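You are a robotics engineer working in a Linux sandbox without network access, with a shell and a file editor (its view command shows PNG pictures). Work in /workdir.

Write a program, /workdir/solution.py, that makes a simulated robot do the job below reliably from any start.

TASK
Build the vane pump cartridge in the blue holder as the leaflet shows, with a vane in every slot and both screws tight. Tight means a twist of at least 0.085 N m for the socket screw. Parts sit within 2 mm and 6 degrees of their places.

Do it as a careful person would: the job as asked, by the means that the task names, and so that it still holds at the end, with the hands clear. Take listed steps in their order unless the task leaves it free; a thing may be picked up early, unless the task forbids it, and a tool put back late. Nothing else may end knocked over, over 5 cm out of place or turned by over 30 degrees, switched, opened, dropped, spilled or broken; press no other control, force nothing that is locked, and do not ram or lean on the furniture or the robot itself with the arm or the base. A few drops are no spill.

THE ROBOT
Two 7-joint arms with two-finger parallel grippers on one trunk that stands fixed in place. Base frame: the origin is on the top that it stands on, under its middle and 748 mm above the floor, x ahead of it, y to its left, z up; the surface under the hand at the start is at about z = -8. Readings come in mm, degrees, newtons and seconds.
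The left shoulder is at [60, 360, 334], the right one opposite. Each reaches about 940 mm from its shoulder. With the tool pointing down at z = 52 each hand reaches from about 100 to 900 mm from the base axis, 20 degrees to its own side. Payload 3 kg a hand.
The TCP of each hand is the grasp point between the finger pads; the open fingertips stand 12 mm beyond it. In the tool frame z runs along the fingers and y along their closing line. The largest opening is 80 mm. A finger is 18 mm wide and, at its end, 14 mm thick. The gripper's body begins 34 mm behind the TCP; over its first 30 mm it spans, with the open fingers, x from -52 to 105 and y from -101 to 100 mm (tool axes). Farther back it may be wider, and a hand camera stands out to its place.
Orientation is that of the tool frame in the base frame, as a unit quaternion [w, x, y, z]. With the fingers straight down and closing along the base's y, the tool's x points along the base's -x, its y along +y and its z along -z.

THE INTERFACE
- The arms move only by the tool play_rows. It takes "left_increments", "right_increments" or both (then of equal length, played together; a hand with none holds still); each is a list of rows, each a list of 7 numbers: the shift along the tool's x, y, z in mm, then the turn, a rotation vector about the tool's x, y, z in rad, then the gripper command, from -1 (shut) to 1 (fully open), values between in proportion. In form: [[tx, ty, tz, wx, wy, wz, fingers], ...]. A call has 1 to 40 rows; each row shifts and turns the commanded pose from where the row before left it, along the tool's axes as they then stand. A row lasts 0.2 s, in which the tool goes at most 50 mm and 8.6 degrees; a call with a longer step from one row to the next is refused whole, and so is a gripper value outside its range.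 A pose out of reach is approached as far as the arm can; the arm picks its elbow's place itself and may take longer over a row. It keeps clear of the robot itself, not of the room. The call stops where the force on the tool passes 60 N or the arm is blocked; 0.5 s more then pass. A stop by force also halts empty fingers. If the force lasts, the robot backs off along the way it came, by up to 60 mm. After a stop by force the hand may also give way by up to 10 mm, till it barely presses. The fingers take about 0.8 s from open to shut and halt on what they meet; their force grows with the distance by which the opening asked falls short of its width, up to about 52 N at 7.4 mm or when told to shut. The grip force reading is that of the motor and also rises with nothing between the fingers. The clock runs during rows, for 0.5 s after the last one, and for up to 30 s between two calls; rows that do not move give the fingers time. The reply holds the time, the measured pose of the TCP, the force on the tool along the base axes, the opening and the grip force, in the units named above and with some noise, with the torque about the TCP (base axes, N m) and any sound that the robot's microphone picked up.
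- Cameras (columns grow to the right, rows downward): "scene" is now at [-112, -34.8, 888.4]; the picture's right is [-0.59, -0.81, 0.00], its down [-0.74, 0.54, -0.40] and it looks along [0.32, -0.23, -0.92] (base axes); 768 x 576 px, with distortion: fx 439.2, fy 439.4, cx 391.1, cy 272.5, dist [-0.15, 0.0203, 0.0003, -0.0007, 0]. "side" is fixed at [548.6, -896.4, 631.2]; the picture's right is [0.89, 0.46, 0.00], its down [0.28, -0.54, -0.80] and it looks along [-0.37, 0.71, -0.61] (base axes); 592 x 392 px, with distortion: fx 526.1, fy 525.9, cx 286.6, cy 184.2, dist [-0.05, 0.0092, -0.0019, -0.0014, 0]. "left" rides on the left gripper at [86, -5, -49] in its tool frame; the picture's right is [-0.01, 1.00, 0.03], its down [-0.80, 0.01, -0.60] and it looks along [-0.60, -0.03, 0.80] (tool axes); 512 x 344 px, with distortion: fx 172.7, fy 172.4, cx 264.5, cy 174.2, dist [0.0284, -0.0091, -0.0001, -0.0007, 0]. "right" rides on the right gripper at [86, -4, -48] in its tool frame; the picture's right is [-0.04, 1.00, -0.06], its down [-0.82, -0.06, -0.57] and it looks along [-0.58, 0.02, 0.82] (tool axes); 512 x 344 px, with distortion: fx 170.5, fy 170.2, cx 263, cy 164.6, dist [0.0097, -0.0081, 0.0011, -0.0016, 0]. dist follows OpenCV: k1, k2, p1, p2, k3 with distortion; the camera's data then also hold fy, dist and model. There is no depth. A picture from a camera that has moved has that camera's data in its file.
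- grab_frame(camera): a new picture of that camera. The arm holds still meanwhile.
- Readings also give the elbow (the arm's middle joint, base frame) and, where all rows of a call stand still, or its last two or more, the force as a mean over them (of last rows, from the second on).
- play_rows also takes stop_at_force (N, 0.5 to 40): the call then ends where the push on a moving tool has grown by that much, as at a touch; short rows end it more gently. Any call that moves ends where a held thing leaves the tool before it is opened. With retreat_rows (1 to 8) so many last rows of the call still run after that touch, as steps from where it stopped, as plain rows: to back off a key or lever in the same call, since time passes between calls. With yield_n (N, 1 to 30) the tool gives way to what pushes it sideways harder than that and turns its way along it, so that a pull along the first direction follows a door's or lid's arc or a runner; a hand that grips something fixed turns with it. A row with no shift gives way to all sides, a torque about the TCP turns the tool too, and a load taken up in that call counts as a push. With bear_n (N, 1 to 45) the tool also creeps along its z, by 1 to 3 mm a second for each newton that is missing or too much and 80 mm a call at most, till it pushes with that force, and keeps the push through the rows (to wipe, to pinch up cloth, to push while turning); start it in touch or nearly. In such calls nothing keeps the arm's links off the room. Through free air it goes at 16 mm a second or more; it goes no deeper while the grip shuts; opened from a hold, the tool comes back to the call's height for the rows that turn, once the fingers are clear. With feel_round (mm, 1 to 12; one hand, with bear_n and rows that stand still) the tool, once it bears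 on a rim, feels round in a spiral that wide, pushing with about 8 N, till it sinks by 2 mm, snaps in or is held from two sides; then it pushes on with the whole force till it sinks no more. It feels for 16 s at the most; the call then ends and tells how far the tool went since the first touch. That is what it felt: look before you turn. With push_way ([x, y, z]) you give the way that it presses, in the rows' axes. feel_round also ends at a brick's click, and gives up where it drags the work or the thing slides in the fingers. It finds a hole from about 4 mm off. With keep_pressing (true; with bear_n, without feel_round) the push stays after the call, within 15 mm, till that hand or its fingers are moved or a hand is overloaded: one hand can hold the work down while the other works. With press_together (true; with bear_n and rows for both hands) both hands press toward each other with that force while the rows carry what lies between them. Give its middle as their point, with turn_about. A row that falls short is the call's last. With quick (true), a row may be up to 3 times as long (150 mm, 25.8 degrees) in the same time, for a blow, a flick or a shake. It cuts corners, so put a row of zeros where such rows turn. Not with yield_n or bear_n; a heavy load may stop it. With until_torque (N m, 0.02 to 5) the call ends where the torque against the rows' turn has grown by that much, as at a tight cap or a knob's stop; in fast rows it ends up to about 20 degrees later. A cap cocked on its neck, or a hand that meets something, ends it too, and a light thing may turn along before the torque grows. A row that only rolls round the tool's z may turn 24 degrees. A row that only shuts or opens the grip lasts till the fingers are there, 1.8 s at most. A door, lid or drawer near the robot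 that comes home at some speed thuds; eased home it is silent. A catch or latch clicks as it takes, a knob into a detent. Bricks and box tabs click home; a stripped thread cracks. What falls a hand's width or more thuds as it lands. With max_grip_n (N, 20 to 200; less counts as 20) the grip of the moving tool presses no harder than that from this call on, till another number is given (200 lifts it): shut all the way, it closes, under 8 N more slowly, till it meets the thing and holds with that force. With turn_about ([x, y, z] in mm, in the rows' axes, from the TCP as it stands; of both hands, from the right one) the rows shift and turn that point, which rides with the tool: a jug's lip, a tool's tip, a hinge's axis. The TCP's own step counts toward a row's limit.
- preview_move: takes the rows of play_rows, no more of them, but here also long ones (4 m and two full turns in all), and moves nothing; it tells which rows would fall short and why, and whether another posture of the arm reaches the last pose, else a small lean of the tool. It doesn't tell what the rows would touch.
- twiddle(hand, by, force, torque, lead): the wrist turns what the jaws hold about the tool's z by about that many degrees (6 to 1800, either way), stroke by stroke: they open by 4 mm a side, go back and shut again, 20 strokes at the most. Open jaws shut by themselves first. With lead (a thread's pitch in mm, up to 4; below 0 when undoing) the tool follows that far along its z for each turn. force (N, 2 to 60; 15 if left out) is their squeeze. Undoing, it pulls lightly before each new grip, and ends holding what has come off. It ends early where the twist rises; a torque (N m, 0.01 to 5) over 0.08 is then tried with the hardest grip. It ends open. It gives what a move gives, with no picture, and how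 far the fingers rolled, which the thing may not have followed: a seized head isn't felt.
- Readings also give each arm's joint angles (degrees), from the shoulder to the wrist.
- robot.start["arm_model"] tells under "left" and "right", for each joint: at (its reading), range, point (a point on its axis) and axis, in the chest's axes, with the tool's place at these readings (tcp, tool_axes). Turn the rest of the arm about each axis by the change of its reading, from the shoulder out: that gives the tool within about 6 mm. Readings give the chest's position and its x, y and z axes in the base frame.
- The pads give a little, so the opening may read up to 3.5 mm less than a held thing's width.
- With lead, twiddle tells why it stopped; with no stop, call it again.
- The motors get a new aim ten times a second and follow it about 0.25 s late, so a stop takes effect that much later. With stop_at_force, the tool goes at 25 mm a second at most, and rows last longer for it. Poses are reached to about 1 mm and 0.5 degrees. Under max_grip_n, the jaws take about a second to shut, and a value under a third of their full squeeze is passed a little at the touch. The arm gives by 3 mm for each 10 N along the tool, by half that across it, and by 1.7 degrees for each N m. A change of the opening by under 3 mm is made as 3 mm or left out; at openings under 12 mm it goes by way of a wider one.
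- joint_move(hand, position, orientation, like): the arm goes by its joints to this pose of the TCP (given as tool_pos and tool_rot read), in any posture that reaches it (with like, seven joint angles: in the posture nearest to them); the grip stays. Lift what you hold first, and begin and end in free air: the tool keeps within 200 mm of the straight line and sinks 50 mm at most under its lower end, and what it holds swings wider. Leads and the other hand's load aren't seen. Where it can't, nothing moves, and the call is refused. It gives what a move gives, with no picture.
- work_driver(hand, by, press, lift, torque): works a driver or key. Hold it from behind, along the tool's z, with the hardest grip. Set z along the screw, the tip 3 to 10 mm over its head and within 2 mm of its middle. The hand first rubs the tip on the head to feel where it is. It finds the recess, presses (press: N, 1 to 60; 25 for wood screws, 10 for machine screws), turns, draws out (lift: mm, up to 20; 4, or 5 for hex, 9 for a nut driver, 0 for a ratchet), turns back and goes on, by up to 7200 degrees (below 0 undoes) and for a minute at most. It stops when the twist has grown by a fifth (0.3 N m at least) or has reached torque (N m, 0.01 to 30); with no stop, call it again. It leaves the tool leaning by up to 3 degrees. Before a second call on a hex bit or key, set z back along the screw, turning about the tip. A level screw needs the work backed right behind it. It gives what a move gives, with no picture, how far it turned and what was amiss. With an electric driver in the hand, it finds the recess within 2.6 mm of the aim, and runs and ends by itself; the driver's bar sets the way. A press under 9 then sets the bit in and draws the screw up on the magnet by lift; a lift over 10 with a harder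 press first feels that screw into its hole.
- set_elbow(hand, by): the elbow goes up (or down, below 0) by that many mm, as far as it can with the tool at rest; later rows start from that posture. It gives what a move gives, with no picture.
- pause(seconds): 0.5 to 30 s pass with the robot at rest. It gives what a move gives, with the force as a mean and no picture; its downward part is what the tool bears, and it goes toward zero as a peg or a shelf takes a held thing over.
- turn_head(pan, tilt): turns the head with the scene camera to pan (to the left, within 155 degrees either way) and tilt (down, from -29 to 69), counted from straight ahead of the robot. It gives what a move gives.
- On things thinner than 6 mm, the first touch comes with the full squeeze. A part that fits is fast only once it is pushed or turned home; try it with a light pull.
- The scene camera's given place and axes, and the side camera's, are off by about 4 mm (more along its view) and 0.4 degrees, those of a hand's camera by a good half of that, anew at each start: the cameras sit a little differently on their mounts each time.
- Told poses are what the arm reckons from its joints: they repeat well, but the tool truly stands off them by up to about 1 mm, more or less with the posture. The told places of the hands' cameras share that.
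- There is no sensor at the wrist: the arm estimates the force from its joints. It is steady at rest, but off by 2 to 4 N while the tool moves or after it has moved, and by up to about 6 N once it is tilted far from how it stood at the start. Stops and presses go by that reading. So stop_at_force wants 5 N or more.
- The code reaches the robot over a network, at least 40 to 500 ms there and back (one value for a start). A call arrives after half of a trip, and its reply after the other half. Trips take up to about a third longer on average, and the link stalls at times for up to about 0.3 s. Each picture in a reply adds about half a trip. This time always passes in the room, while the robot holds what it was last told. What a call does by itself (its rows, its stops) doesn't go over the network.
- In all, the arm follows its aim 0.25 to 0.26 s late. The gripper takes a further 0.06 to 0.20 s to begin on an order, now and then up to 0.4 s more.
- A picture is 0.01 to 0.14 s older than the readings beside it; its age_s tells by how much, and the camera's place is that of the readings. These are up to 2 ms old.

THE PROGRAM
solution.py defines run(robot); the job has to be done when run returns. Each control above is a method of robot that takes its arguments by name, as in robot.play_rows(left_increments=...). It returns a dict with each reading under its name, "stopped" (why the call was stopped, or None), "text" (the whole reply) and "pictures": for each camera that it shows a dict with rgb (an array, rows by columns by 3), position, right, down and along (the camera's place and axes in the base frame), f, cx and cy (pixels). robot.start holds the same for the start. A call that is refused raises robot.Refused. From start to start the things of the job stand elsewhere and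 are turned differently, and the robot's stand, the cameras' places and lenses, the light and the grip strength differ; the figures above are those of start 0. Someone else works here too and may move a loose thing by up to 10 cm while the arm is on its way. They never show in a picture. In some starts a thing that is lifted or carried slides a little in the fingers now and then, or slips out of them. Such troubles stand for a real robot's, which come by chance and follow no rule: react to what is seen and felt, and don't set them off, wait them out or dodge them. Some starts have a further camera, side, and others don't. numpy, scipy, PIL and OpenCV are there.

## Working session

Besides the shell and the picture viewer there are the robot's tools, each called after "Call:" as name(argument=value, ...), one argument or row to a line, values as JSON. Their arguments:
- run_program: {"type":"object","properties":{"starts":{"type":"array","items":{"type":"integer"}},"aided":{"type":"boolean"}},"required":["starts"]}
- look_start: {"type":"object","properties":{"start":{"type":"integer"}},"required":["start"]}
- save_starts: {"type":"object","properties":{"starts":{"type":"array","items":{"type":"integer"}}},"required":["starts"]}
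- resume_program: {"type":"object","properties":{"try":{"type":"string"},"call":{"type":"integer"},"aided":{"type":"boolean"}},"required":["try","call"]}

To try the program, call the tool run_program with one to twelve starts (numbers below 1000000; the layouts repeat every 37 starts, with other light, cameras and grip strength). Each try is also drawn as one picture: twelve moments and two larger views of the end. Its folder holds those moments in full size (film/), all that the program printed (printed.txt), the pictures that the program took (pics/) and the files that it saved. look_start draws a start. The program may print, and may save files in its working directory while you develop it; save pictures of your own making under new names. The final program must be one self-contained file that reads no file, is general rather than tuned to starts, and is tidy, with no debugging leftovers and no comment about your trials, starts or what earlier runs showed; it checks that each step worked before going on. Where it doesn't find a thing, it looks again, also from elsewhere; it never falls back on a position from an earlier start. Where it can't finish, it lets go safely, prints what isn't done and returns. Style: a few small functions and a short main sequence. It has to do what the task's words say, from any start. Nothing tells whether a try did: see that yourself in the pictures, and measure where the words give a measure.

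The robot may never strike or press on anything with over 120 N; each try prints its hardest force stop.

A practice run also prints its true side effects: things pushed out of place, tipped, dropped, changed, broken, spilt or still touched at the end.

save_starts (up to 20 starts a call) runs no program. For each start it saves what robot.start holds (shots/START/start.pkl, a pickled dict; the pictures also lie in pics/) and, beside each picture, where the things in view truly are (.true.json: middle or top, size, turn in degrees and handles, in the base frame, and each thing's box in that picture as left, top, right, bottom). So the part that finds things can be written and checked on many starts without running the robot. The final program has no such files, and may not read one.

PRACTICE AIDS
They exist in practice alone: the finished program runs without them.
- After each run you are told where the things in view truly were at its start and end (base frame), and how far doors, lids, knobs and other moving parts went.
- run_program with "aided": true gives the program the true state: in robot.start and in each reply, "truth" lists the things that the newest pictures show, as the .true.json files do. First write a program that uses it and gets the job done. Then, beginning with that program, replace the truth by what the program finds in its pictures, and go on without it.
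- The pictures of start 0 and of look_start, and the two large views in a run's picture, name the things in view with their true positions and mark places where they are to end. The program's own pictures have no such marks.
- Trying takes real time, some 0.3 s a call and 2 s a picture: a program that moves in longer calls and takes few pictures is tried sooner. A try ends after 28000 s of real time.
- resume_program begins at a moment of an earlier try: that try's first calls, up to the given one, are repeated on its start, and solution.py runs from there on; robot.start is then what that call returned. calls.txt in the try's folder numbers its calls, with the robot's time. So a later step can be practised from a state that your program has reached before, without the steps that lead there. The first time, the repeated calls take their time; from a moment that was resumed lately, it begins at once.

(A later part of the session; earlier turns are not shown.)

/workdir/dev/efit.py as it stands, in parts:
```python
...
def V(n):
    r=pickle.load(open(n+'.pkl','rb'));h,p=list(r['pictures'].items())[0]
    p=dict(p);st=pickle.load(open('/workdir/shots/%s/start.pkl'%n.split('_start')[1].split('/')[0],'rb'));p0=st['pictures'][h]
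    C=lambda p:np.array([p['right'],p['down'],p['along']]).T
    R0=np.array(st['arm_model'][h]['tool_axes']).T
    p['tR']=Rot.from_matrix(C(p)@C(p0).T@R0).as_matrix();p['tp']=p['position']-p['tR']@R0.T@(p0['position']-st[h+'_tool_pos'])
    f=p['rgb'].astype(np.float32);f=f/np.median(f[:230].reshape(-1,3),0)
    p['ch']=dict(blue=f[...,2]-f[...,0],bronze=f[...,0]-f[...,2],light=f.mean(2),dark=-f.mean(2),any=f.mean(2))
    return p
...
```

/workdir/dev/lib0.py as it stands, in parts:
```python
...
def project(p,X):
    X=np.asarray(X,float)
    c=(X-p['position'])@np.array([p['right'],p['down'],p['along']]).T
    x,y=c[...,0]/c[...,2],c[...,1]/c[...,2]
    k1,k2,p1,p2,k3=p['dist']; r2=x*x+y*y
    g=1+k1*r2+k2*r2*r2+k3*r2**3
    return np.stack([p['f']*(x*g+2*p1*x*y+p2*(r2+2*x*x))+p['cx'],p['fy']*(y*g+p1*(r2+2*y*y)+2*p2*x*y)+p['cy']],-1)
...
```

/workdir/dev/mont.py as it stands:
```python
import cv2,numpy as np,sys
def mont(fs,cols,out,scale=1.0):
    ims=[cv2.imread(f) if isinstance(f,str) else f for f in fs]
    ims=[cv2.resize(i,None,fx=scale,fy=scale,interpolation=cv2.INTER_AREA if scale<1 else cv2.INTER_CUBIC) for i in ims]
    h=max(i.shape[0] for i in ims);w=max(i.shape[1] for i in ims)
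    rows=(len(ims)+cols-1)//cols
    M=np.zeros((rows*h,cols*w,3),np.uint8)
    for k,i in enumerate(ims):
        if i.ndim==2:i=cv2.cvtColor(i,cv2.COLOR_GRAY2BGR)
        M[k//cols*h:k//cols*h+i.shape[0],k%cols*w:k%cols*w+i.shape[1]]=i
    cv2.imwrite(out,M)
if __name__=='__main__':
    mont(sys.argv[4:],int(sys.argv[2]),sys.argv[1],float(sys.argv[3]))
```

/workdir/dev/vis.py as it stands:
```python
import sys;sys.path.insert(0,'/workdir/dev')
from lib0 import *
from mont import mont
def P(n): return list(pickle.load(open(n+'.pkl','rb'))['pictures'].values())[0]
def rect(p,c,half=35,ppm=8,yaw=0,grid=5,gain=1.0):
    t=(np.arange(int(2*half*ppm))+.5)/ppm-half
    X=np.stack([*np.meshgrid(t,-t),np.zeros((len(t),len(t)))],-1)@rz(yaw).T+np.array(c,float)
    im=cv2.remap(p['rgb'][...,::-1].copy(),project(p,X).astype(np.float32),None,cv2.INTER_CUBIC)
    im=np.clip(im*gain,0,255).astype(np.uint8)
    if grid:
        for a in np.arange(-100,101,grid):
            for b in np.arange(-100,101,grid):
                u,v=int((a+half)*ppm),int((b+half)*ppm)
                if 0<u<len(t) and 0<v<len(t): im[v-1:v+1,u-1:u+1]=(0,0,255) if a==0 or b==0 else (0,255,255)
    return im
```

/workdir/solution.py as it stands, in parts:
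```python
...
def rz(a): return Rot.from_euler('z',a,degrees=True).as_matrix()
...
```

Call:
run_program(
  starts=[21],
)

```text
start 21: the program ran to its end; ended at 34 s after 19 calls; force stops 0; side effects: none; picture: runs/008_start21/film.png
truly, at the start (base frame, mm): notched port plate middle [213.0, 133.0, -1.0], turned -138.0 degrees; slotted rotor middle [91.0, -62.0, 3.0], turned -161.0 degrees; cam ring middle [359.0, 272.0, 4.0], turned -73.0 degrees; hubbed pressure plate middle [430.0, 59.0, 5.0], turned -58.0 degrees; dowel pin middle [402.0, -80.0, 20.0], turned 162.0 degrees; dowel pin middle [401.0, -114.0, 20.0], turned 174.0 degrees; socket screw middle [399.0, -148.0, 22.0], turned 149.0 degrees; socket screw middle [397.0, -182.0, 22.0], turned -69.0 degrees; t-handle hex key middle [394.0, -228.0, 39.0], turned -3.0 degrees; leaflet middle [637.0, -18.0, 116.0], turned -80.0 degrees; pin block middle [398.0, -152.0, 5.0], turned -93.0 degrees; vane block middle [240.0, -209.0, -1.0], turned -91.0 degrees
truly, at the end (base frame, mm): notched port plate middle [213.0, 133.0, -1.0], turned -138.0 degrees; slotted rotor middle [91.0, -62.0, 3.0], turned -161.0 degrees; cam ring middle [359.0, 272.0, 4.0], turned -73.0 degrees; hubbed pressure plate middle [430.0, 59.0, 5.0], turned -58.0 degrees; vane middle [223.0, -191.0, 8.0], turned 179.0 degrees; vane middle [222.0, -227.0, 8.0], turned 179.0 degrees; vane middle [221.0, -263.0, 8.0], turned 179.0 degrees; vane middle [259.0, -191.0, 8.0], turned 179.0 degrees; vane middle [258.0, -227.0, 8.0], turned 180.0 degrees; vane middle [257.0, -263.0, 8.0], turned 180.0 degrees; dowel pin middle [402.0, -80.0, 20.0], turned 162.0 degrees; dowel pin middle [401.0,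 -114.0, 20.0], turned 174.0 degrees; socket screw middle [399.0, -148.0, 22.0], turned 149.0 degrees; socket screw middle [397.0, -182.0, 22.0], turned -69.0 degrees; t-handle hex key middle [394.0, -228.0, 39.0], turned -3.0 degrees; pin block middle [398.0, -152.0, 5.0], turned -93.0 degrees
left go [571.3 120.7 352.4] err [-0.6 -0.1  0.6] [ 0.11 -0.11 -0.  ] None [1.1, -1.0, -1.0] [18.3, 2.0, 7.0, 112.9, -0.4, 65.2, 25.1] 1.2 []
left go [330. 330. 620.] err [-1.  -0.6  0.1] [-0.   -0.11  0.23] None [1.2, -0.6, 0.4] [13.0, -42.6, -3.2, 113.3, -2.4, 109.3, 9.8] 4.0 []
right go [ 400. -250.  300.] err [-0.3  0.3  0. ] [-0.11  0.    0.  ] None [0.8, -1.7, -0.8] [7.0, -32.7, 10.8, 154.9, 6.8, 57.6, 12.4] 5.2 []
left go [400. -40. 330.] err [ 0.1 -0.3  0.2] [-0.09 -0.51  0.08] None [1.5, 1.5, 1.3] [104.5, -23.9, -55.4, 144.4, 66.7, 18.2, -105.4] 8.5 []
right go [ 400. -250.  300.] err [-0.2  0.2  0.3] [0.   0.   0.16] None [-0.3, -0.3, -0.6] [24.6, -32.4, -6.5, 154.8, -4.1, 57.5, -68.9] 11.8 []
right go [ 400. -250.  300.] err [-0.2  0.3  0.4] [-0.   -0.23  0.  ] None [0.7, 0.3, -0.7] [42.2, -35.0, -23.6, 154.6, -15.6, 58.9, -149.4] 15.1 []
right go [ 400. -250.  300.] err [-0.1  0.2  0.2] [ 0.11  0.   -0.34] None [-0.8, -1.0, 1.5] [6.9, -32.7, 10.8, 154.8, 7.0, 57.6, 12.6] 20.6 []
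right go [ 400. -250.  360.] err [-0.3  0.1 -0.1] [ 0.23  0.   -0.11] None [0.7, -0.2, -0.9] [6.8, -36.2, 9.8, 148.3, 6.4, 67.6, 12.4] 21.6 []
right go [ 400. -160.  360.] err [-0.3  0.   0. ] [-0.24  0.08  0.16] None [0.0, -0.6, 0.9] [29.1, -28.3, 1.2, 142.8, 0.5, 65.6, -60.1] 24.7 []
right go [ 400. -160.  360.] err [-0.3 -0.2 -0.1] [-0.16  0.   -0.16] None [0.0, -0.6, 0.9] [29.1, -28.3, 1.2, 142.8, 0.6, 65.6, -59.9] 27.5 []
right go [ 400. -190.  360.] err [-0.6 -0.2  0.3] [ 0.16 -0.   -0.16] None [1.5, 1.3, 0.3] [27.7, -31.2, -1.0, 145.1, -0.5, 66.1, -62.8] 28.6 []
right go [ 400. -190.  360.] err [ 0.2 -0.3 -0.1] [ 0.11  0.11 -0.34] None [0.1, -0.3, 0.2] [10.0, -32.1, 14.7, 144.8, 8.5, 66.8, 19.4] 31.6 []
right go [ 400. -190.  360.] err [ 0.2 -0.3  0.2] [ 0.    0.11 -0.34] None [0.4, -0.1, 0.3] [10.0, -32.1, 14.6, 144.8, 8.5, 66.8, 19.3] 34.1 []
```

```bash
cd /workdir/runs/008_start21; python3 - <<'E'
import sys;sys.path.insert(0,'/workdir/dev')
from vis import *
ims=[]
for n,c,half,g in [('h0',(400,-250,400),160,20),('h1',(400,-250,400),160,20),('h2',(400,-250,400),160,20),('h3',(400,-160,380),80,10),('h4',(400,-160,380),80,10),('h5',(400,-145,380),80,10)]:
    p=P(n);t=(np.arange(480)+.5)/480*2*half-half
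    X=np.array(c)+t[None,:,None]*[1,0,0]+t[:,None,None]*np.array([0,0,-1])
    im=cv2.remap(p['rgb'][...,::-1].copy(),project(p,X).astype(np.float32),None,cv2.INTER_CUBIC)
    for i in range(0,480,30):
        for j in range(0,480,30): im[i:i+2,j:j+2]=(0,0,255) if j==240 or i==(390 if half==160 else 300) else (0,255,255)
    ims.append(im)
mont(ims,3,'/workdir/out/m.png')
E
```

```text
(no output)
```

View /workdir/out/m.png

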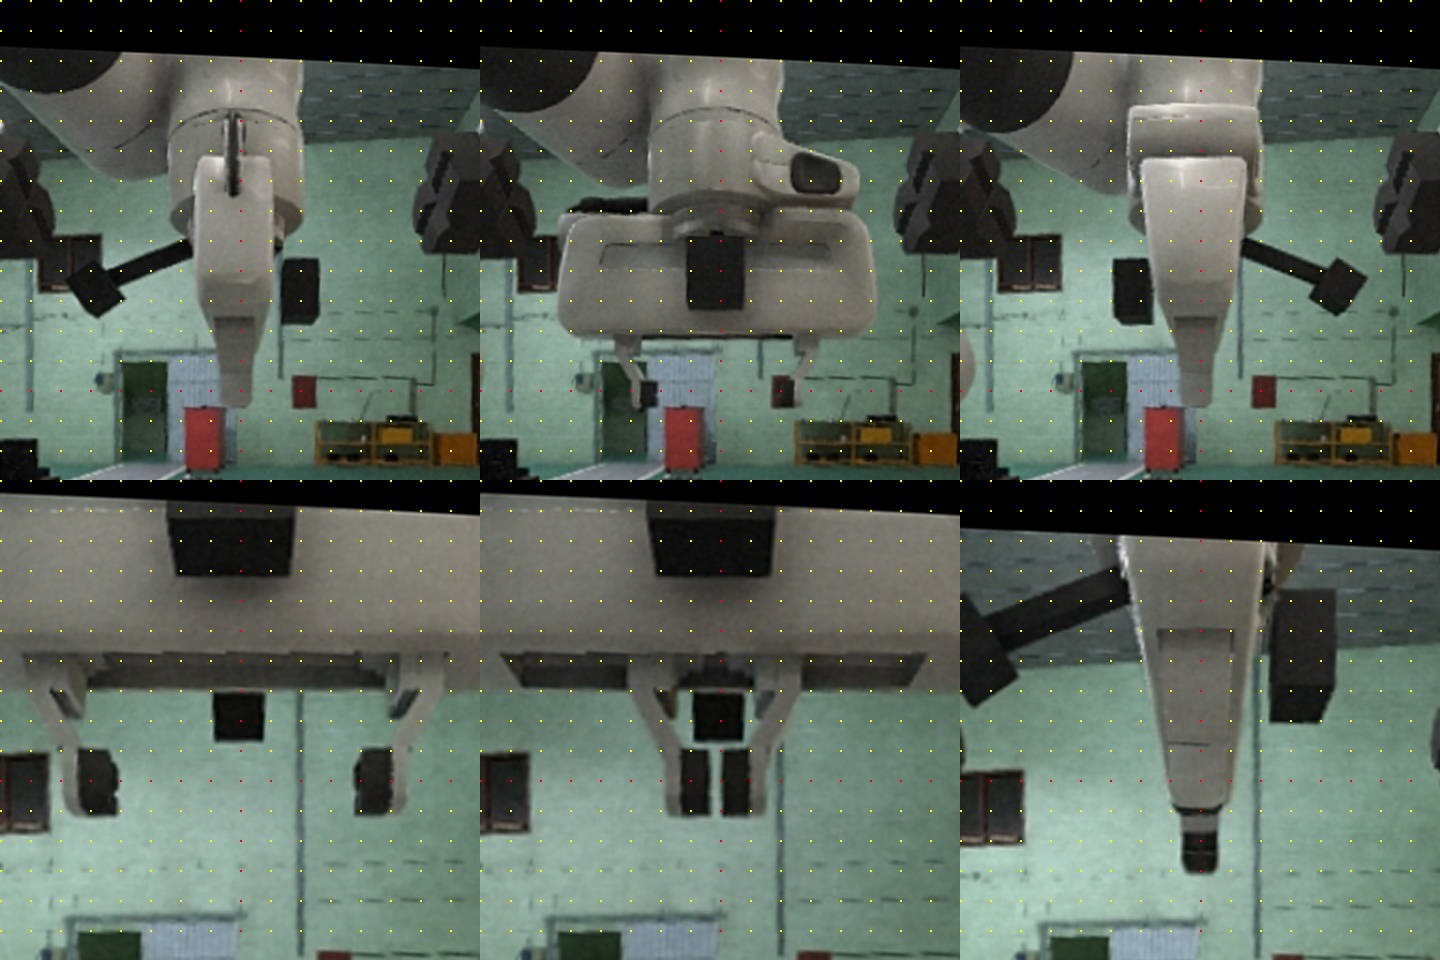

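```bash
cd /workdir
python3 - <<'E'
import sys,json;sys.path.insert(0,'/workdir/dev')
from vis import *
ims=[]
for s in (4,10,21,25,28,33):
    a=[a for a in json.load(open(f'shots/{s}/all.json')) if a['name']=='leaflet'][0]
    p=pickle.load(open(f'shots/{s}/start.pkl','rb'))['pictures']['scene']
    w,d,h=a['size'];u=np.linspace(-.6,.6,481);v=np.linspace(1.1,-.1,361)
    X=(u[None,:,None]*np.array([w,0,0])+v[:,None,None]*np.array([0,.5*h,h])+[0,-d/2,0])@rz(a['yaw']).T+[*a['centre'][:2],a['foot_top_z'][0]]
    im=cv2.remap(p['rgb'][...,::-1].copy(),project(p,X).astype(np.float32),None,cv2.INTER_CUBIC)
    for i in range(0,361,30):
        for j in range(0,481,40): im[i:i+2,j:j+2]=(0,0,255) if j==240 or i==330 else (0,255,255)
    ims.append(im)
mont(ims,3,'out/m.png')
E
```

```text
(no output)
```

View /workdir/out/m.png

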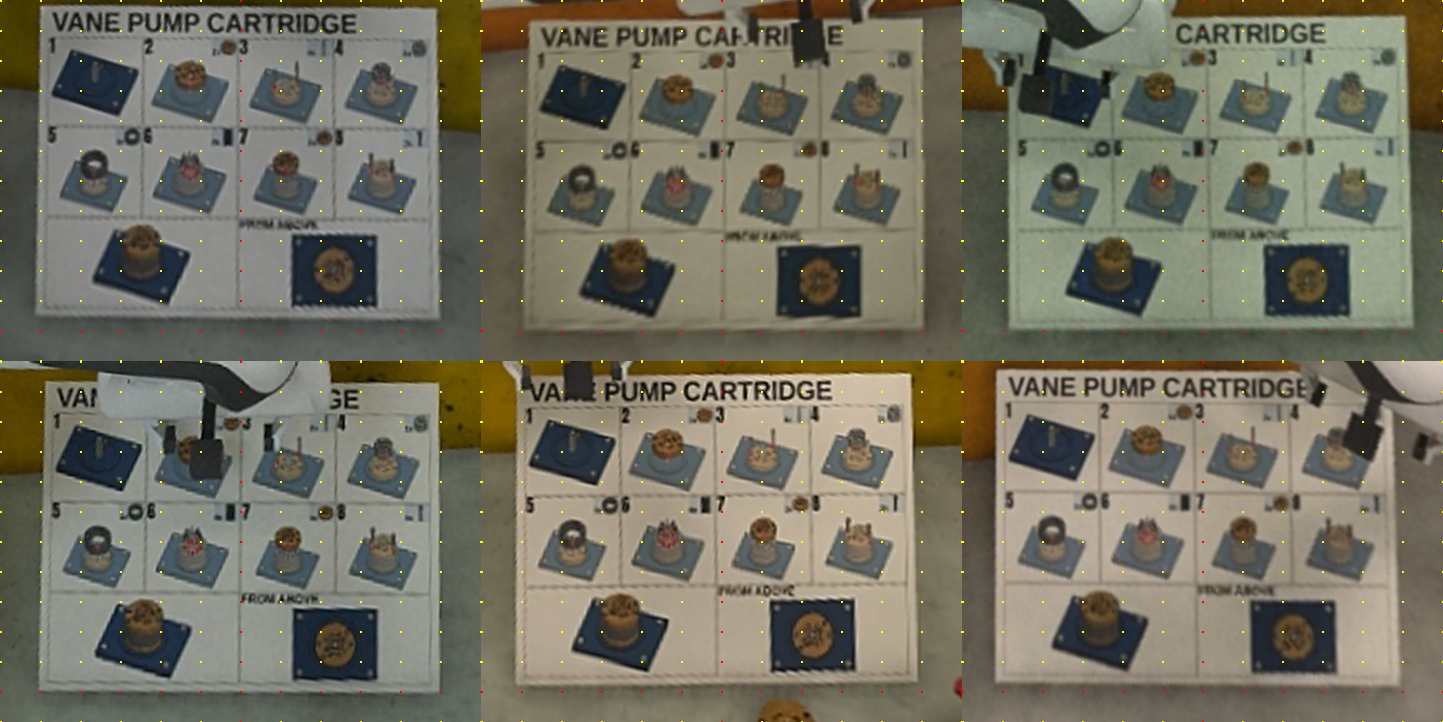

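```bash
cd /workdir; mkdir -p src; cat > src/a_vision.py <<'E'
"""Builds the vane pump cartridge in the blue holder.

Units are mm, degrees and newtons. A pose is a 4x4 matrix in the base frame. A thing's frame lies in the middle of
its foot. A hand's frame lies in its TCP, with z up the wrist and x away from its camera.
"""
from itertools import product

import cv2
import numpy as np
from scipy import fft, ndimage, optimize
from scipy.spatial.transform import Rotation


class Trouble(Exception):
    """A step did not work."""


# ---------------------------------------------------------------- poses

def frame(x=0.0, y=0.0, z=0.0, yaw=0.0, pitch=0.0, roll=0.0):
    pose = np.eye(4)
    pose[:3, :3] = Rotation.from_euler("ZYX", [yaw, pitch, roll], degrees=True).as_matrix()
    pose[:3, 3] = x, y, z
    return pose


def numbers(pose):
    """The six arguments of frame() that give this pose."""
    return np.r_[pose[:3, 3], Rotation.from_matrix(pose[:3, :3]).as_euler("ZYX", degrees=True)]


def carry(pose, points):
    return np.asarray(points, float) @ pose[:3, :3].T + pose[:3, 3]


def raised(pose, height):
    return frame(z=height) @ pose


def wrap(angle, period=360.0):
    return (angle + period / 2) % period - period / 2


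def polar(radius, angle):
    return np.stack([radius * np.cos(np.radians(angle)), radius * np.sin(np.radians(angle))], -1)


def unit(vectors):
    return vectors / np.linalg.norm(vectors, axis=-1, keepdims=True)


inverse, length = np.linalg.inv, np.linalg.norm


# ---------------------------------------------------------------- how the things look

# An outline's inside differs from its outside in a picture layer (0 brightness, 1 red minus blue), with a sign.
LIGHT, DARK, EITHER, WARM, BLUE = (0, 1), (0, -1), (0, 0), (1, 1), (1, -1)


def outline(corners, look, top, foot=None, spacing=2.0):
    """Edge points along a line that has the inside on its left. With a foot, they are the silhouette of a wall.

    Columns: x, y, outward normal (2), foot, top, layer, sign.
    """
    rows = []
    for a, b in zip(np.array(corners[:-1], float), np.array(corners[1:], float)):
        count = max(1, round(length(b - a) / spacing))
        dx, dy = unit(b - a)
        rows += [[*(a + (b - a) * (i + 1) / (count + 1)), dy, -dx, foot or top, top, *look] for i in range(count)]
    return np.array(rows)


def circle(radius, centre=(0, 0)):
    return polar(radius, np.linspace(0, 360, 11 + int(2 * radius))) + centre


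def oblong(width, depth, centre=(0, 0)):
    return np.array([[-1, -1], [1, -1], [1, 1], [-1, 1], [-1, -1]]) * [width / 2, depth / 2] + centre


def turned(corners, angle):
    return np.array(corners) @ frame(yaw=angle)[:2, :2].T


SCREW_HOLES, DOWEL_HOLES = polar(24.7, np.array([0, 180])), polar(25.35, np.array([43, 223]))
SLOT_ANGLES = 22.5 + 45 * np.arange(8)
VANE_SEATS = [(x, y) for y in (-18, 18) for x in (-54, -18, 18, 54)]
DOWEL_SEATS, SCREW_SEATS, KEY_SEAT = (-71, -37), (-3, 31), 76


def bolt_holes(z):
    return [outline(circle(radius, centre), DARK, z)
            for radius, centres in ((3.15, SCREW_HOLES), (2.65, DOWEL_HOLES)) for centre in centres]


def ports(z):
    sweep = np.linspace(-19, 19, 6)
    return [outline(polar(radius, middle + way * sweep), DARK, z)
            for middle in (45, 135, 225, 315) for radius, way in ((16.5, 1), (13.2, -1))]


EDGES = {name: np.vstack(parts) for name, parts in {
    "holder": [outline(oblong(124, 96), BLUE, 10, 2, 3), outline(circle(31.65), DARK, 15.8),
               outline(circle(37.75), LIGHT, 15.8)[::2]],
    "vane block": [outline(oblong(140, 66), LIGHT, 14, spacing=3),
                   *[outline(oblong(4, 10.8, seat), DARK, 27, 14, 3) for seat in VANE_SEATS]],
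    "pin block": [outline(oblong(186, 50), LIGHT, 27)],
    "port plate": [outline(circle(30), WARM, 13.3, 1.5), outline(circle(7), DARK, 13), *bolt_holes(13), *ports(13)],
    "pressure plate": [outline(circle(30), WARM, 11.2, 1.5), outline(circle(7), DARK, 25), *bolt_holes(10.9)],
    "cam ring": [outline(circle(30), EITHER, 23.2), outline(circle(21) * [0.929, 1.062], DARK, 23),
                 *bolt_holes(23.2)],
    "rotor": [outline(oblong(9.55, 9.55), DARK, 23),
              *[outline(turned([(18, 1.9), (8.3, 1.9), (8.3, -1.9), (18, -1.9)], a), DARK, 23.2) for a in SLOT_ANGLES],
              *[outline(polar(18.2, a + np.linspace(9, 36, 4)), EITHER, 23.2) for a in SLOT_ANGLES]],
}.items()}

# The turn after which the edges repeat, and a warm and a less warm spot that tell the two half turns apart.
PERIODS = dict.fromkeys(EDGES, 180) | {"rotor": 90}
MARKS = {"holder": [(0, 29.4, 18), (0, -29.4, 18)], "port plate": [(0, -28.3, 13.5), (0, 28.3, 13.5)],
         "pin block": [(KEY_SEAT, 0, 82), (-KEY_SEAT, 0, 82)]}

LEAFLET_UP = np.array([0, 0.335, 0.632])  # from the sheet's foot to its top, in sheet widths


# ---------------------------------------------------------------- vision

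class View:
    """A picture with its camera. The camera's frame has x to the right, y down and z along the view."""

    def __init__(self, picture):
        self.camera = np.eye(4)
        self.camera[:3] = np.transpose([picture[key] for key in ("right", "down", "along", "position")])
        self.focal = np.array([picture["f"], picture.get("fy", picture["f"])])
        self.middle = np.array([picture["cx"], picture["cy"]])
        self.distortion = picture.get("dist", np.zeros(5))
        rgb = picture["rgb"].astype(np.float32)
        self.size = np.array(rgb.shape[1::-1])
        plain = np.ptp(rgb, axis=2) < 0.3 * rgb.max(2)
        rgb /= np.median(rgb[plain], axis=0)
        self.layers = np.array([rgb.mean(2), rgb[..., 0] - rgb[..., 2]])

    def project(self, points, camera=None):
        local = carry(inverse(self.camera if camera is None else camera), points)
        x, y = np.moveaxis(np.clip(local[..., :2] / np.maximum(local[..., 2:], 1), -2.2, 2.2), -1, 0)
        k1, k2, p1, p2, k3 = self.distortion
        r2 = x * x + y * y
        gain = 1 + r2 * (k1 + r2 * (k2 + r2 * k3))
        bent = [x * gain + 2 * p1 * x * y + p2 * (r2 + 2 * x * x), y * gain + 2 * p2 * x * y + p1 * (r2 + 2 * y * y)]
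        return np.stack(bent, -1) * self.focal + self.middle

    def shows(self, pixels):
        return ((pixels > 3) & (pixels < self.size - 4)).all(-1)


def sample(image, pixels):
    return ndimage.map_coordinates(image, [pixels[..., 1], pixels[..., 0]], order=1, mode="nearest")


def sweep(view, name, centre, half, step, allowed=None):
    """Tries every place and turn of a thing within `half` of a point on its support. Gives score and pose."""
    edges = EDGES[name]
    level = np.median(edges[:, 5])
    edges = edges[(edges[:, 4] < level + 7) & (edges[:, 5] > level - 7)]
    size = fft.next_fast_len(int(2 * (half + abs(edges[:, :2]).max()) / step))
    offsets = (np.arange(size) - size // 2) * step
    grid = np.stack(np.meshgrid(offsets, offsets, [level], indexing="ij"), -1)[:, :, 0] + centre
    pixels = view.project(grid)
    slopes = []
    for layer in view.layers:
        flat = sample(layer, pixels)
        slope = ndimage.gaussian_filter(flat, 0.9, (1, 0)) + 1j * ndimage.gaussian_filter(flat, 0.9, (0, 1))
        slopes.append((view.shows(pixels) * slope / (abs(slope) + 0.04)).astype(np.complex64))
    spectra = fft.fft2([*slopes, slopes[0] ** 2 / (abs(slopes[0]) + 1e-6)])
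    inside = (abs(grid - centre)[..., :2] <= half).all(-1) & (True if allowed is None else allowed(grid))
    kinds, signs = np.where(edges[:, 7] == 0, 2, edges[:, 6]).astype(int), edges[:, 7]
    best = 0.0, frame(*centre)
    for yaw in np.arange(0, PERIODS[name], np.degrees(1.3 * step / abs(edges[:, :2]).max())):
        cells = np.round(turned(edges[:, :2], yaw) / step).astype(int)
        normals = turned(edges[:, 2:4], yaw) @ [1, 1j]
        kernel = np.zeros_like(spectra)
        np.add.at(kernel, (kinds, *cells.T), np.where(signs == 0, normals ** 2, -signs * normals))
        scores = inside * fft.ifft2((spectra * fft.fft2(kernel).conj()).sum(0)).real / len(edges)
        if scores.max() > best[0]:
            best = scores.max(), frame(*grid.reshape(-1, 3)[scores.argmax(), :2], centre[2], yaw)
    return best


def right_way_round(view, name, pose):
    if name not in MARKS:
        return pose
    warm, other = sample(ndimage.gaussian_filter(view.layers[1], 1), view.project(carry(pose, MARKS[name])))
    return pose if warm > other else pose @ frame(yaw=180)


def match_edges(view, camera, edges, pose, reach):
    """Looks across each edge point, `reach` pixels to each side. Gives points, normals, pixels found, weights."""
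    eye = carry(inverse(pose), camera[:3, 3])
    facing = ((eye[:2] - edges[:, :2]) * edges[:, 2:4]).sum(1) > 0
    points = np.c_[edges[:, :2], np.where(facing, edges[:, 4], edges[:, 5])]
    pixels = view.project(carry(pose, points), camera)
    along = unit(view.project(carry(pose, points + 0.1 * edges[:, [3, 2, 2]] * [-1, 1, 0]), camera) - pixels + 1e-9)
    normals = along[:, ::-1] * [-1, 1]
    steps = np.arange(-reach - 2, reach + 2.01, 0.125)
    across = pixels[:, None] + steps[:, None] * normals[:, None]
    profiles = [sum(sample(layer, across + shift * along[:, None]) for shift in (-0.8, 0, 0.8)) / 3
                for layer in view.layers]
    fall = -8 * ndimage.gaussian_filter1d(np.where(edges[:, 6:7], *profiles[::-1]), 4, order=1, mode="nearest")
    fall = np.where(edges[:, 7:] == 0, abs(fall), fall * edges[:, 7:])
    peaks = (fall == ndimage.maximum_filter1d(fall, 3)) * (abs(steps) <= reach) * np.maximum(fall, 0)
    best = (peaks * np.exp(-0.5 * (steps / reach) ** 2)).argmax(1)
    strength = peaks[np.arange(len(best)), best] * view.shows(pixels)
    return points, normals, pixels + steps[best, None] * normals, strength / (strength + 0.04)


def fit(views, edges, pose, free=(0, 1, 3), reaches=(4, 2, 1.5), mount=False):
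    """Fits the `free` numbers of a pose to the pictures, and with `mount` a correction of the camera too.

    Gives the pose, the correction, and how well the edges in view were found (0 to 1).
    """
    kinds = (edges[:, 6] * 3 + edges[:, 7] + 1).astype(int)  # blur lets each kind of outline swell by its own amount
    chosen = [*free, *(range(6, 12) if mount else ()), *(12 + np.unique(kinds))]
    stiffness = np.repeat([0.01, 0.01, 0.1, 1.0, 1.0, 1.0], 3)
    state = np.zeros(18)

    def misses(values):
        state[chosen] = values
        thing, correction = pose @ frame(*state[:6]), frame(*state[6:12])
        return np.concatenate([stiffness * state] + [
            weights * (((view.project(carry(thing, points), view.camera @ correction) - found) * normals).sum(1)
                       + state[12 + kinds])
            for view, (points, normals, found, weights) in zip(views, matches)])

    for reach in reaches:
        matches = [match_edges(view, view.camera @ frame(*state[6:12]), edges, pose @ frame(*state[:6]), reach)
                   for view in views]
        state[chosen] = optimize.least_squares(misses, state[chosen], loss="soft_l1", f_scale=reach / 8).x
    support = np.concatenate([weights[view.shows(found)] for view, (_, _, found, weights) in zip(views, matches)])
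    return pose @ frame(*state[:6]), frame(*state[6:12]), support.sum() / max(len(support), 0.4 * len(edges))


def find_leaflet(view, table):
    """Matches the sheet's pattern of drawings. Gives the pose of the middle of its foot, and its width."""
    u, v = np.mgrid[-0.56:0.57:0.04, -0.06:1.1:0.055].reshape(2, -1)
    drawings = [(-0.36, 0.755, 1), (-0.243, 0.165, 1), (0.24, 0.15, 1), (-0.36, 0.43, 0.6),
                *product((-0.12, 0.12, 0.36), (0.43, 0.72), (0.55,))]
    ink = sum(dark * np.exp(-((u - a) ** 2 / 0.01 + (v - b) ** 2 / 0.012) ** 2) for a, b, dark in drawings)
    pattern = np.where((abs(u) < 0.5) & (abs(v - 0.5) < 0.5), 1 - ink, 0.6)
    sheet = np.outer(u, [1, 0, 0]) + np.outer(v, LEAFLET_UP)
    image = ndimage.gaussian_filter(view.layers[0], 2.5)

    def mismatch(trials):
        x, y, yaw, width = trials[..., None]
        flat = x + 1j * y + width * (sheet[:, :2] @ [1, 1j]) * np.exp(1j * np.radians(yaw))
        seen = sample(image, view.project(np.stack([flat.real, flat.imag, table + width * sheet[:, 2]], -1)))
        return -unit(seen - seen.mean(-1, keepdims=True) + 1e-9) @ unit(pattern - pattern.mean())

    for seed in range(6):
        best = optimize.differential_evolution(mismatch, [(250, 750), (-400, 400), (-135, 0), (370, 460)], "rand1bin",
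                                               popsize=40, maxiter=150, tol=1e-3, seed=seed, polish=False,
                                               vectorized=True, updating="deferred")
        if best.fun < -0.65:
            return frame(*best.x[:2], table, best.x[2]), best.x[3]
    return None
E
cat > dev/c1.py <<'E'
import sys,json,pickle,time;sys.path[:0]=['/workdir/src','/workdir/dev']
from a_vision import *
from mont import mont
TN={'port plate':'notched port plate','pressure plate':'hubbed pressure plate','cam ring':'cam ring','rotor':'slotted rotor'}
ims=[]
for s in map(int,sys.argv[1:]):
    p=pickle.load(open(f'/workdir/shots/{s}/start.pkl','rb'))['pictures']['scene'];v=View(p);T=json.load(open(f'/workdir/shots/{s}/all.json'))
    t0=time.time();lf=find_leaflet(v,-5);t1=time.time()
    o=f'{s:2d} '+(f'leaf {numbers(lf[0])[[0,1,3]].round()} {lf[1]:.0f}' if lf else 'NOLEAF')
    for a in T:
        if a['name']=='leaflet' and lf: o+=f" (true {carry(frame(*a['centre'],a['yaw']),[0,-a['size'][1]/2,0])[:2].round()} {a['yaw']} {a['size'][0]})"
    found={}
    def allowed(g):
        ok=np.ones(g.shape[:2],bool)
        if lf:
            l=carry(inverse(lf[0]),g);ok&=(l[...,1]<0)|(abs(l[...,0])>lf[1]/2+.25*l[...,1])
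        for n,P in found.items():
            l=carry(inverse(P),g);ok&=(abs(l[...,:2])>abs(EDGES[n][:,:2]).max(0)+5).any(-1)
        return ok
    for n in EDGES:
        sc,P=sweep(v,n,np.array([250,-60,-5.]),460,2,allowed);found[n]=P
        if n in TN: c=[a for a in T if a['name']==TN[n]][0];e=length(P[:2,3]-c['centre'][:2]);o+=f" | {n[:4]} {sc:.2f} {'BAD' if e>15 else ''}{e:.0f} {wrap(numbers(P)[3]-c['yaw'],PERIODS[n]):.0f}"
        else:
            if n!='holder':
                e=length(P[:2,3]-np.mean([a['centre'] for a in T if a['name'][:4] in (('vane',) if n[0]=='v' else ('sock',))],0)[:2]);o+=f" | {n[:4]} {sc:.2f} {'BAD' if e>40 else ''}"
                if n[0]=='p':o+=f'{numbers(right_way_round(v,n,P))[3]:.0f}'
            else:o+=f" | hold {sc:.2f} {numbers(right_way_round(v,n,P))[[0,1,3]].round()}"
    pickle.dump((lf,found),open(f'/workdir/shots/{s}/coarse.pkl','wb'))
    print(o,f'{t1-t0:.0f}+{time.time()-t1:.0f}s',flush=True)
E
export OMP_NUM_THREADS=1 OPENBLAS_NUM_THREADS=1; python3 dev/c1.py $(seq 0 18) > out/a.txt 2>&1 & python3 dev/c1.py $(seq 19 36) > out/b.txt 2>&1; wait; cat out/a.txt out/b.txt | sed 's/  */ /g; s/\. / /g; s/\.\]/]/g'
```

```text
Traceback (most recent call last):
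TypeError: find_leaflet.<locals>.mismatch() takes 1 positional argument but 9 were given

The above exception was the direct cause of the following exception:

Traceback (most recent call last):
TypeError: The map-like callable must be of the form f(func, iterable)

The above exception was the direct cause of the following exception:

Traceback (most recent call last):
 File "/workdir/dev/c1.py", line 8, in <module>
 t0=time.time();lf=find_leaflet(v,-5);t1=time.time()
 ~~~~~~~~~~~~^^^^^^
 File "/workdir/src/a_vision.py", line 259, in find_leaflet
 best = optimize.differential_evolution(mismatch, [(250, 750), (-400, 400), (-135, 0), (370, 460)], "rand1bin",
RuntimeError: The map-like callable must be of the form f(func, iterable), returning a sequence of numbers the same length as 'iterable'
Traceback (most recent call last):
TypeError: find_leaflet.<locals>.mismatch() takes 1 positional argument but 9 were given

The above exception was the direct cause of the following exception:

Traceback (most recent call last):
TypeError: The map-like callable must be of the form f(func, iterable)

The above exception was the direct cause of the following exception:

Traceback (most recent call last):
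 File "/workdir/dev/c1.py", line 8, in <module>
 t0=time.time();lf=find_leaflet(v,-5);t1=time.time()
 ~~~~~~~~~~~~^^^^^^
 File "/workdir/src/a_vision.py", line 259, in find_leaflet
 best = optimize.differential_evolution(mismatch, [(250, 750), (-400, 400), (-135, 0), (370, 460)], "rand1bin",
RuntimeError: The map-like callable must be of the form f(func, iterable), returning a sequence of numbers the same length as 'iterable'
```

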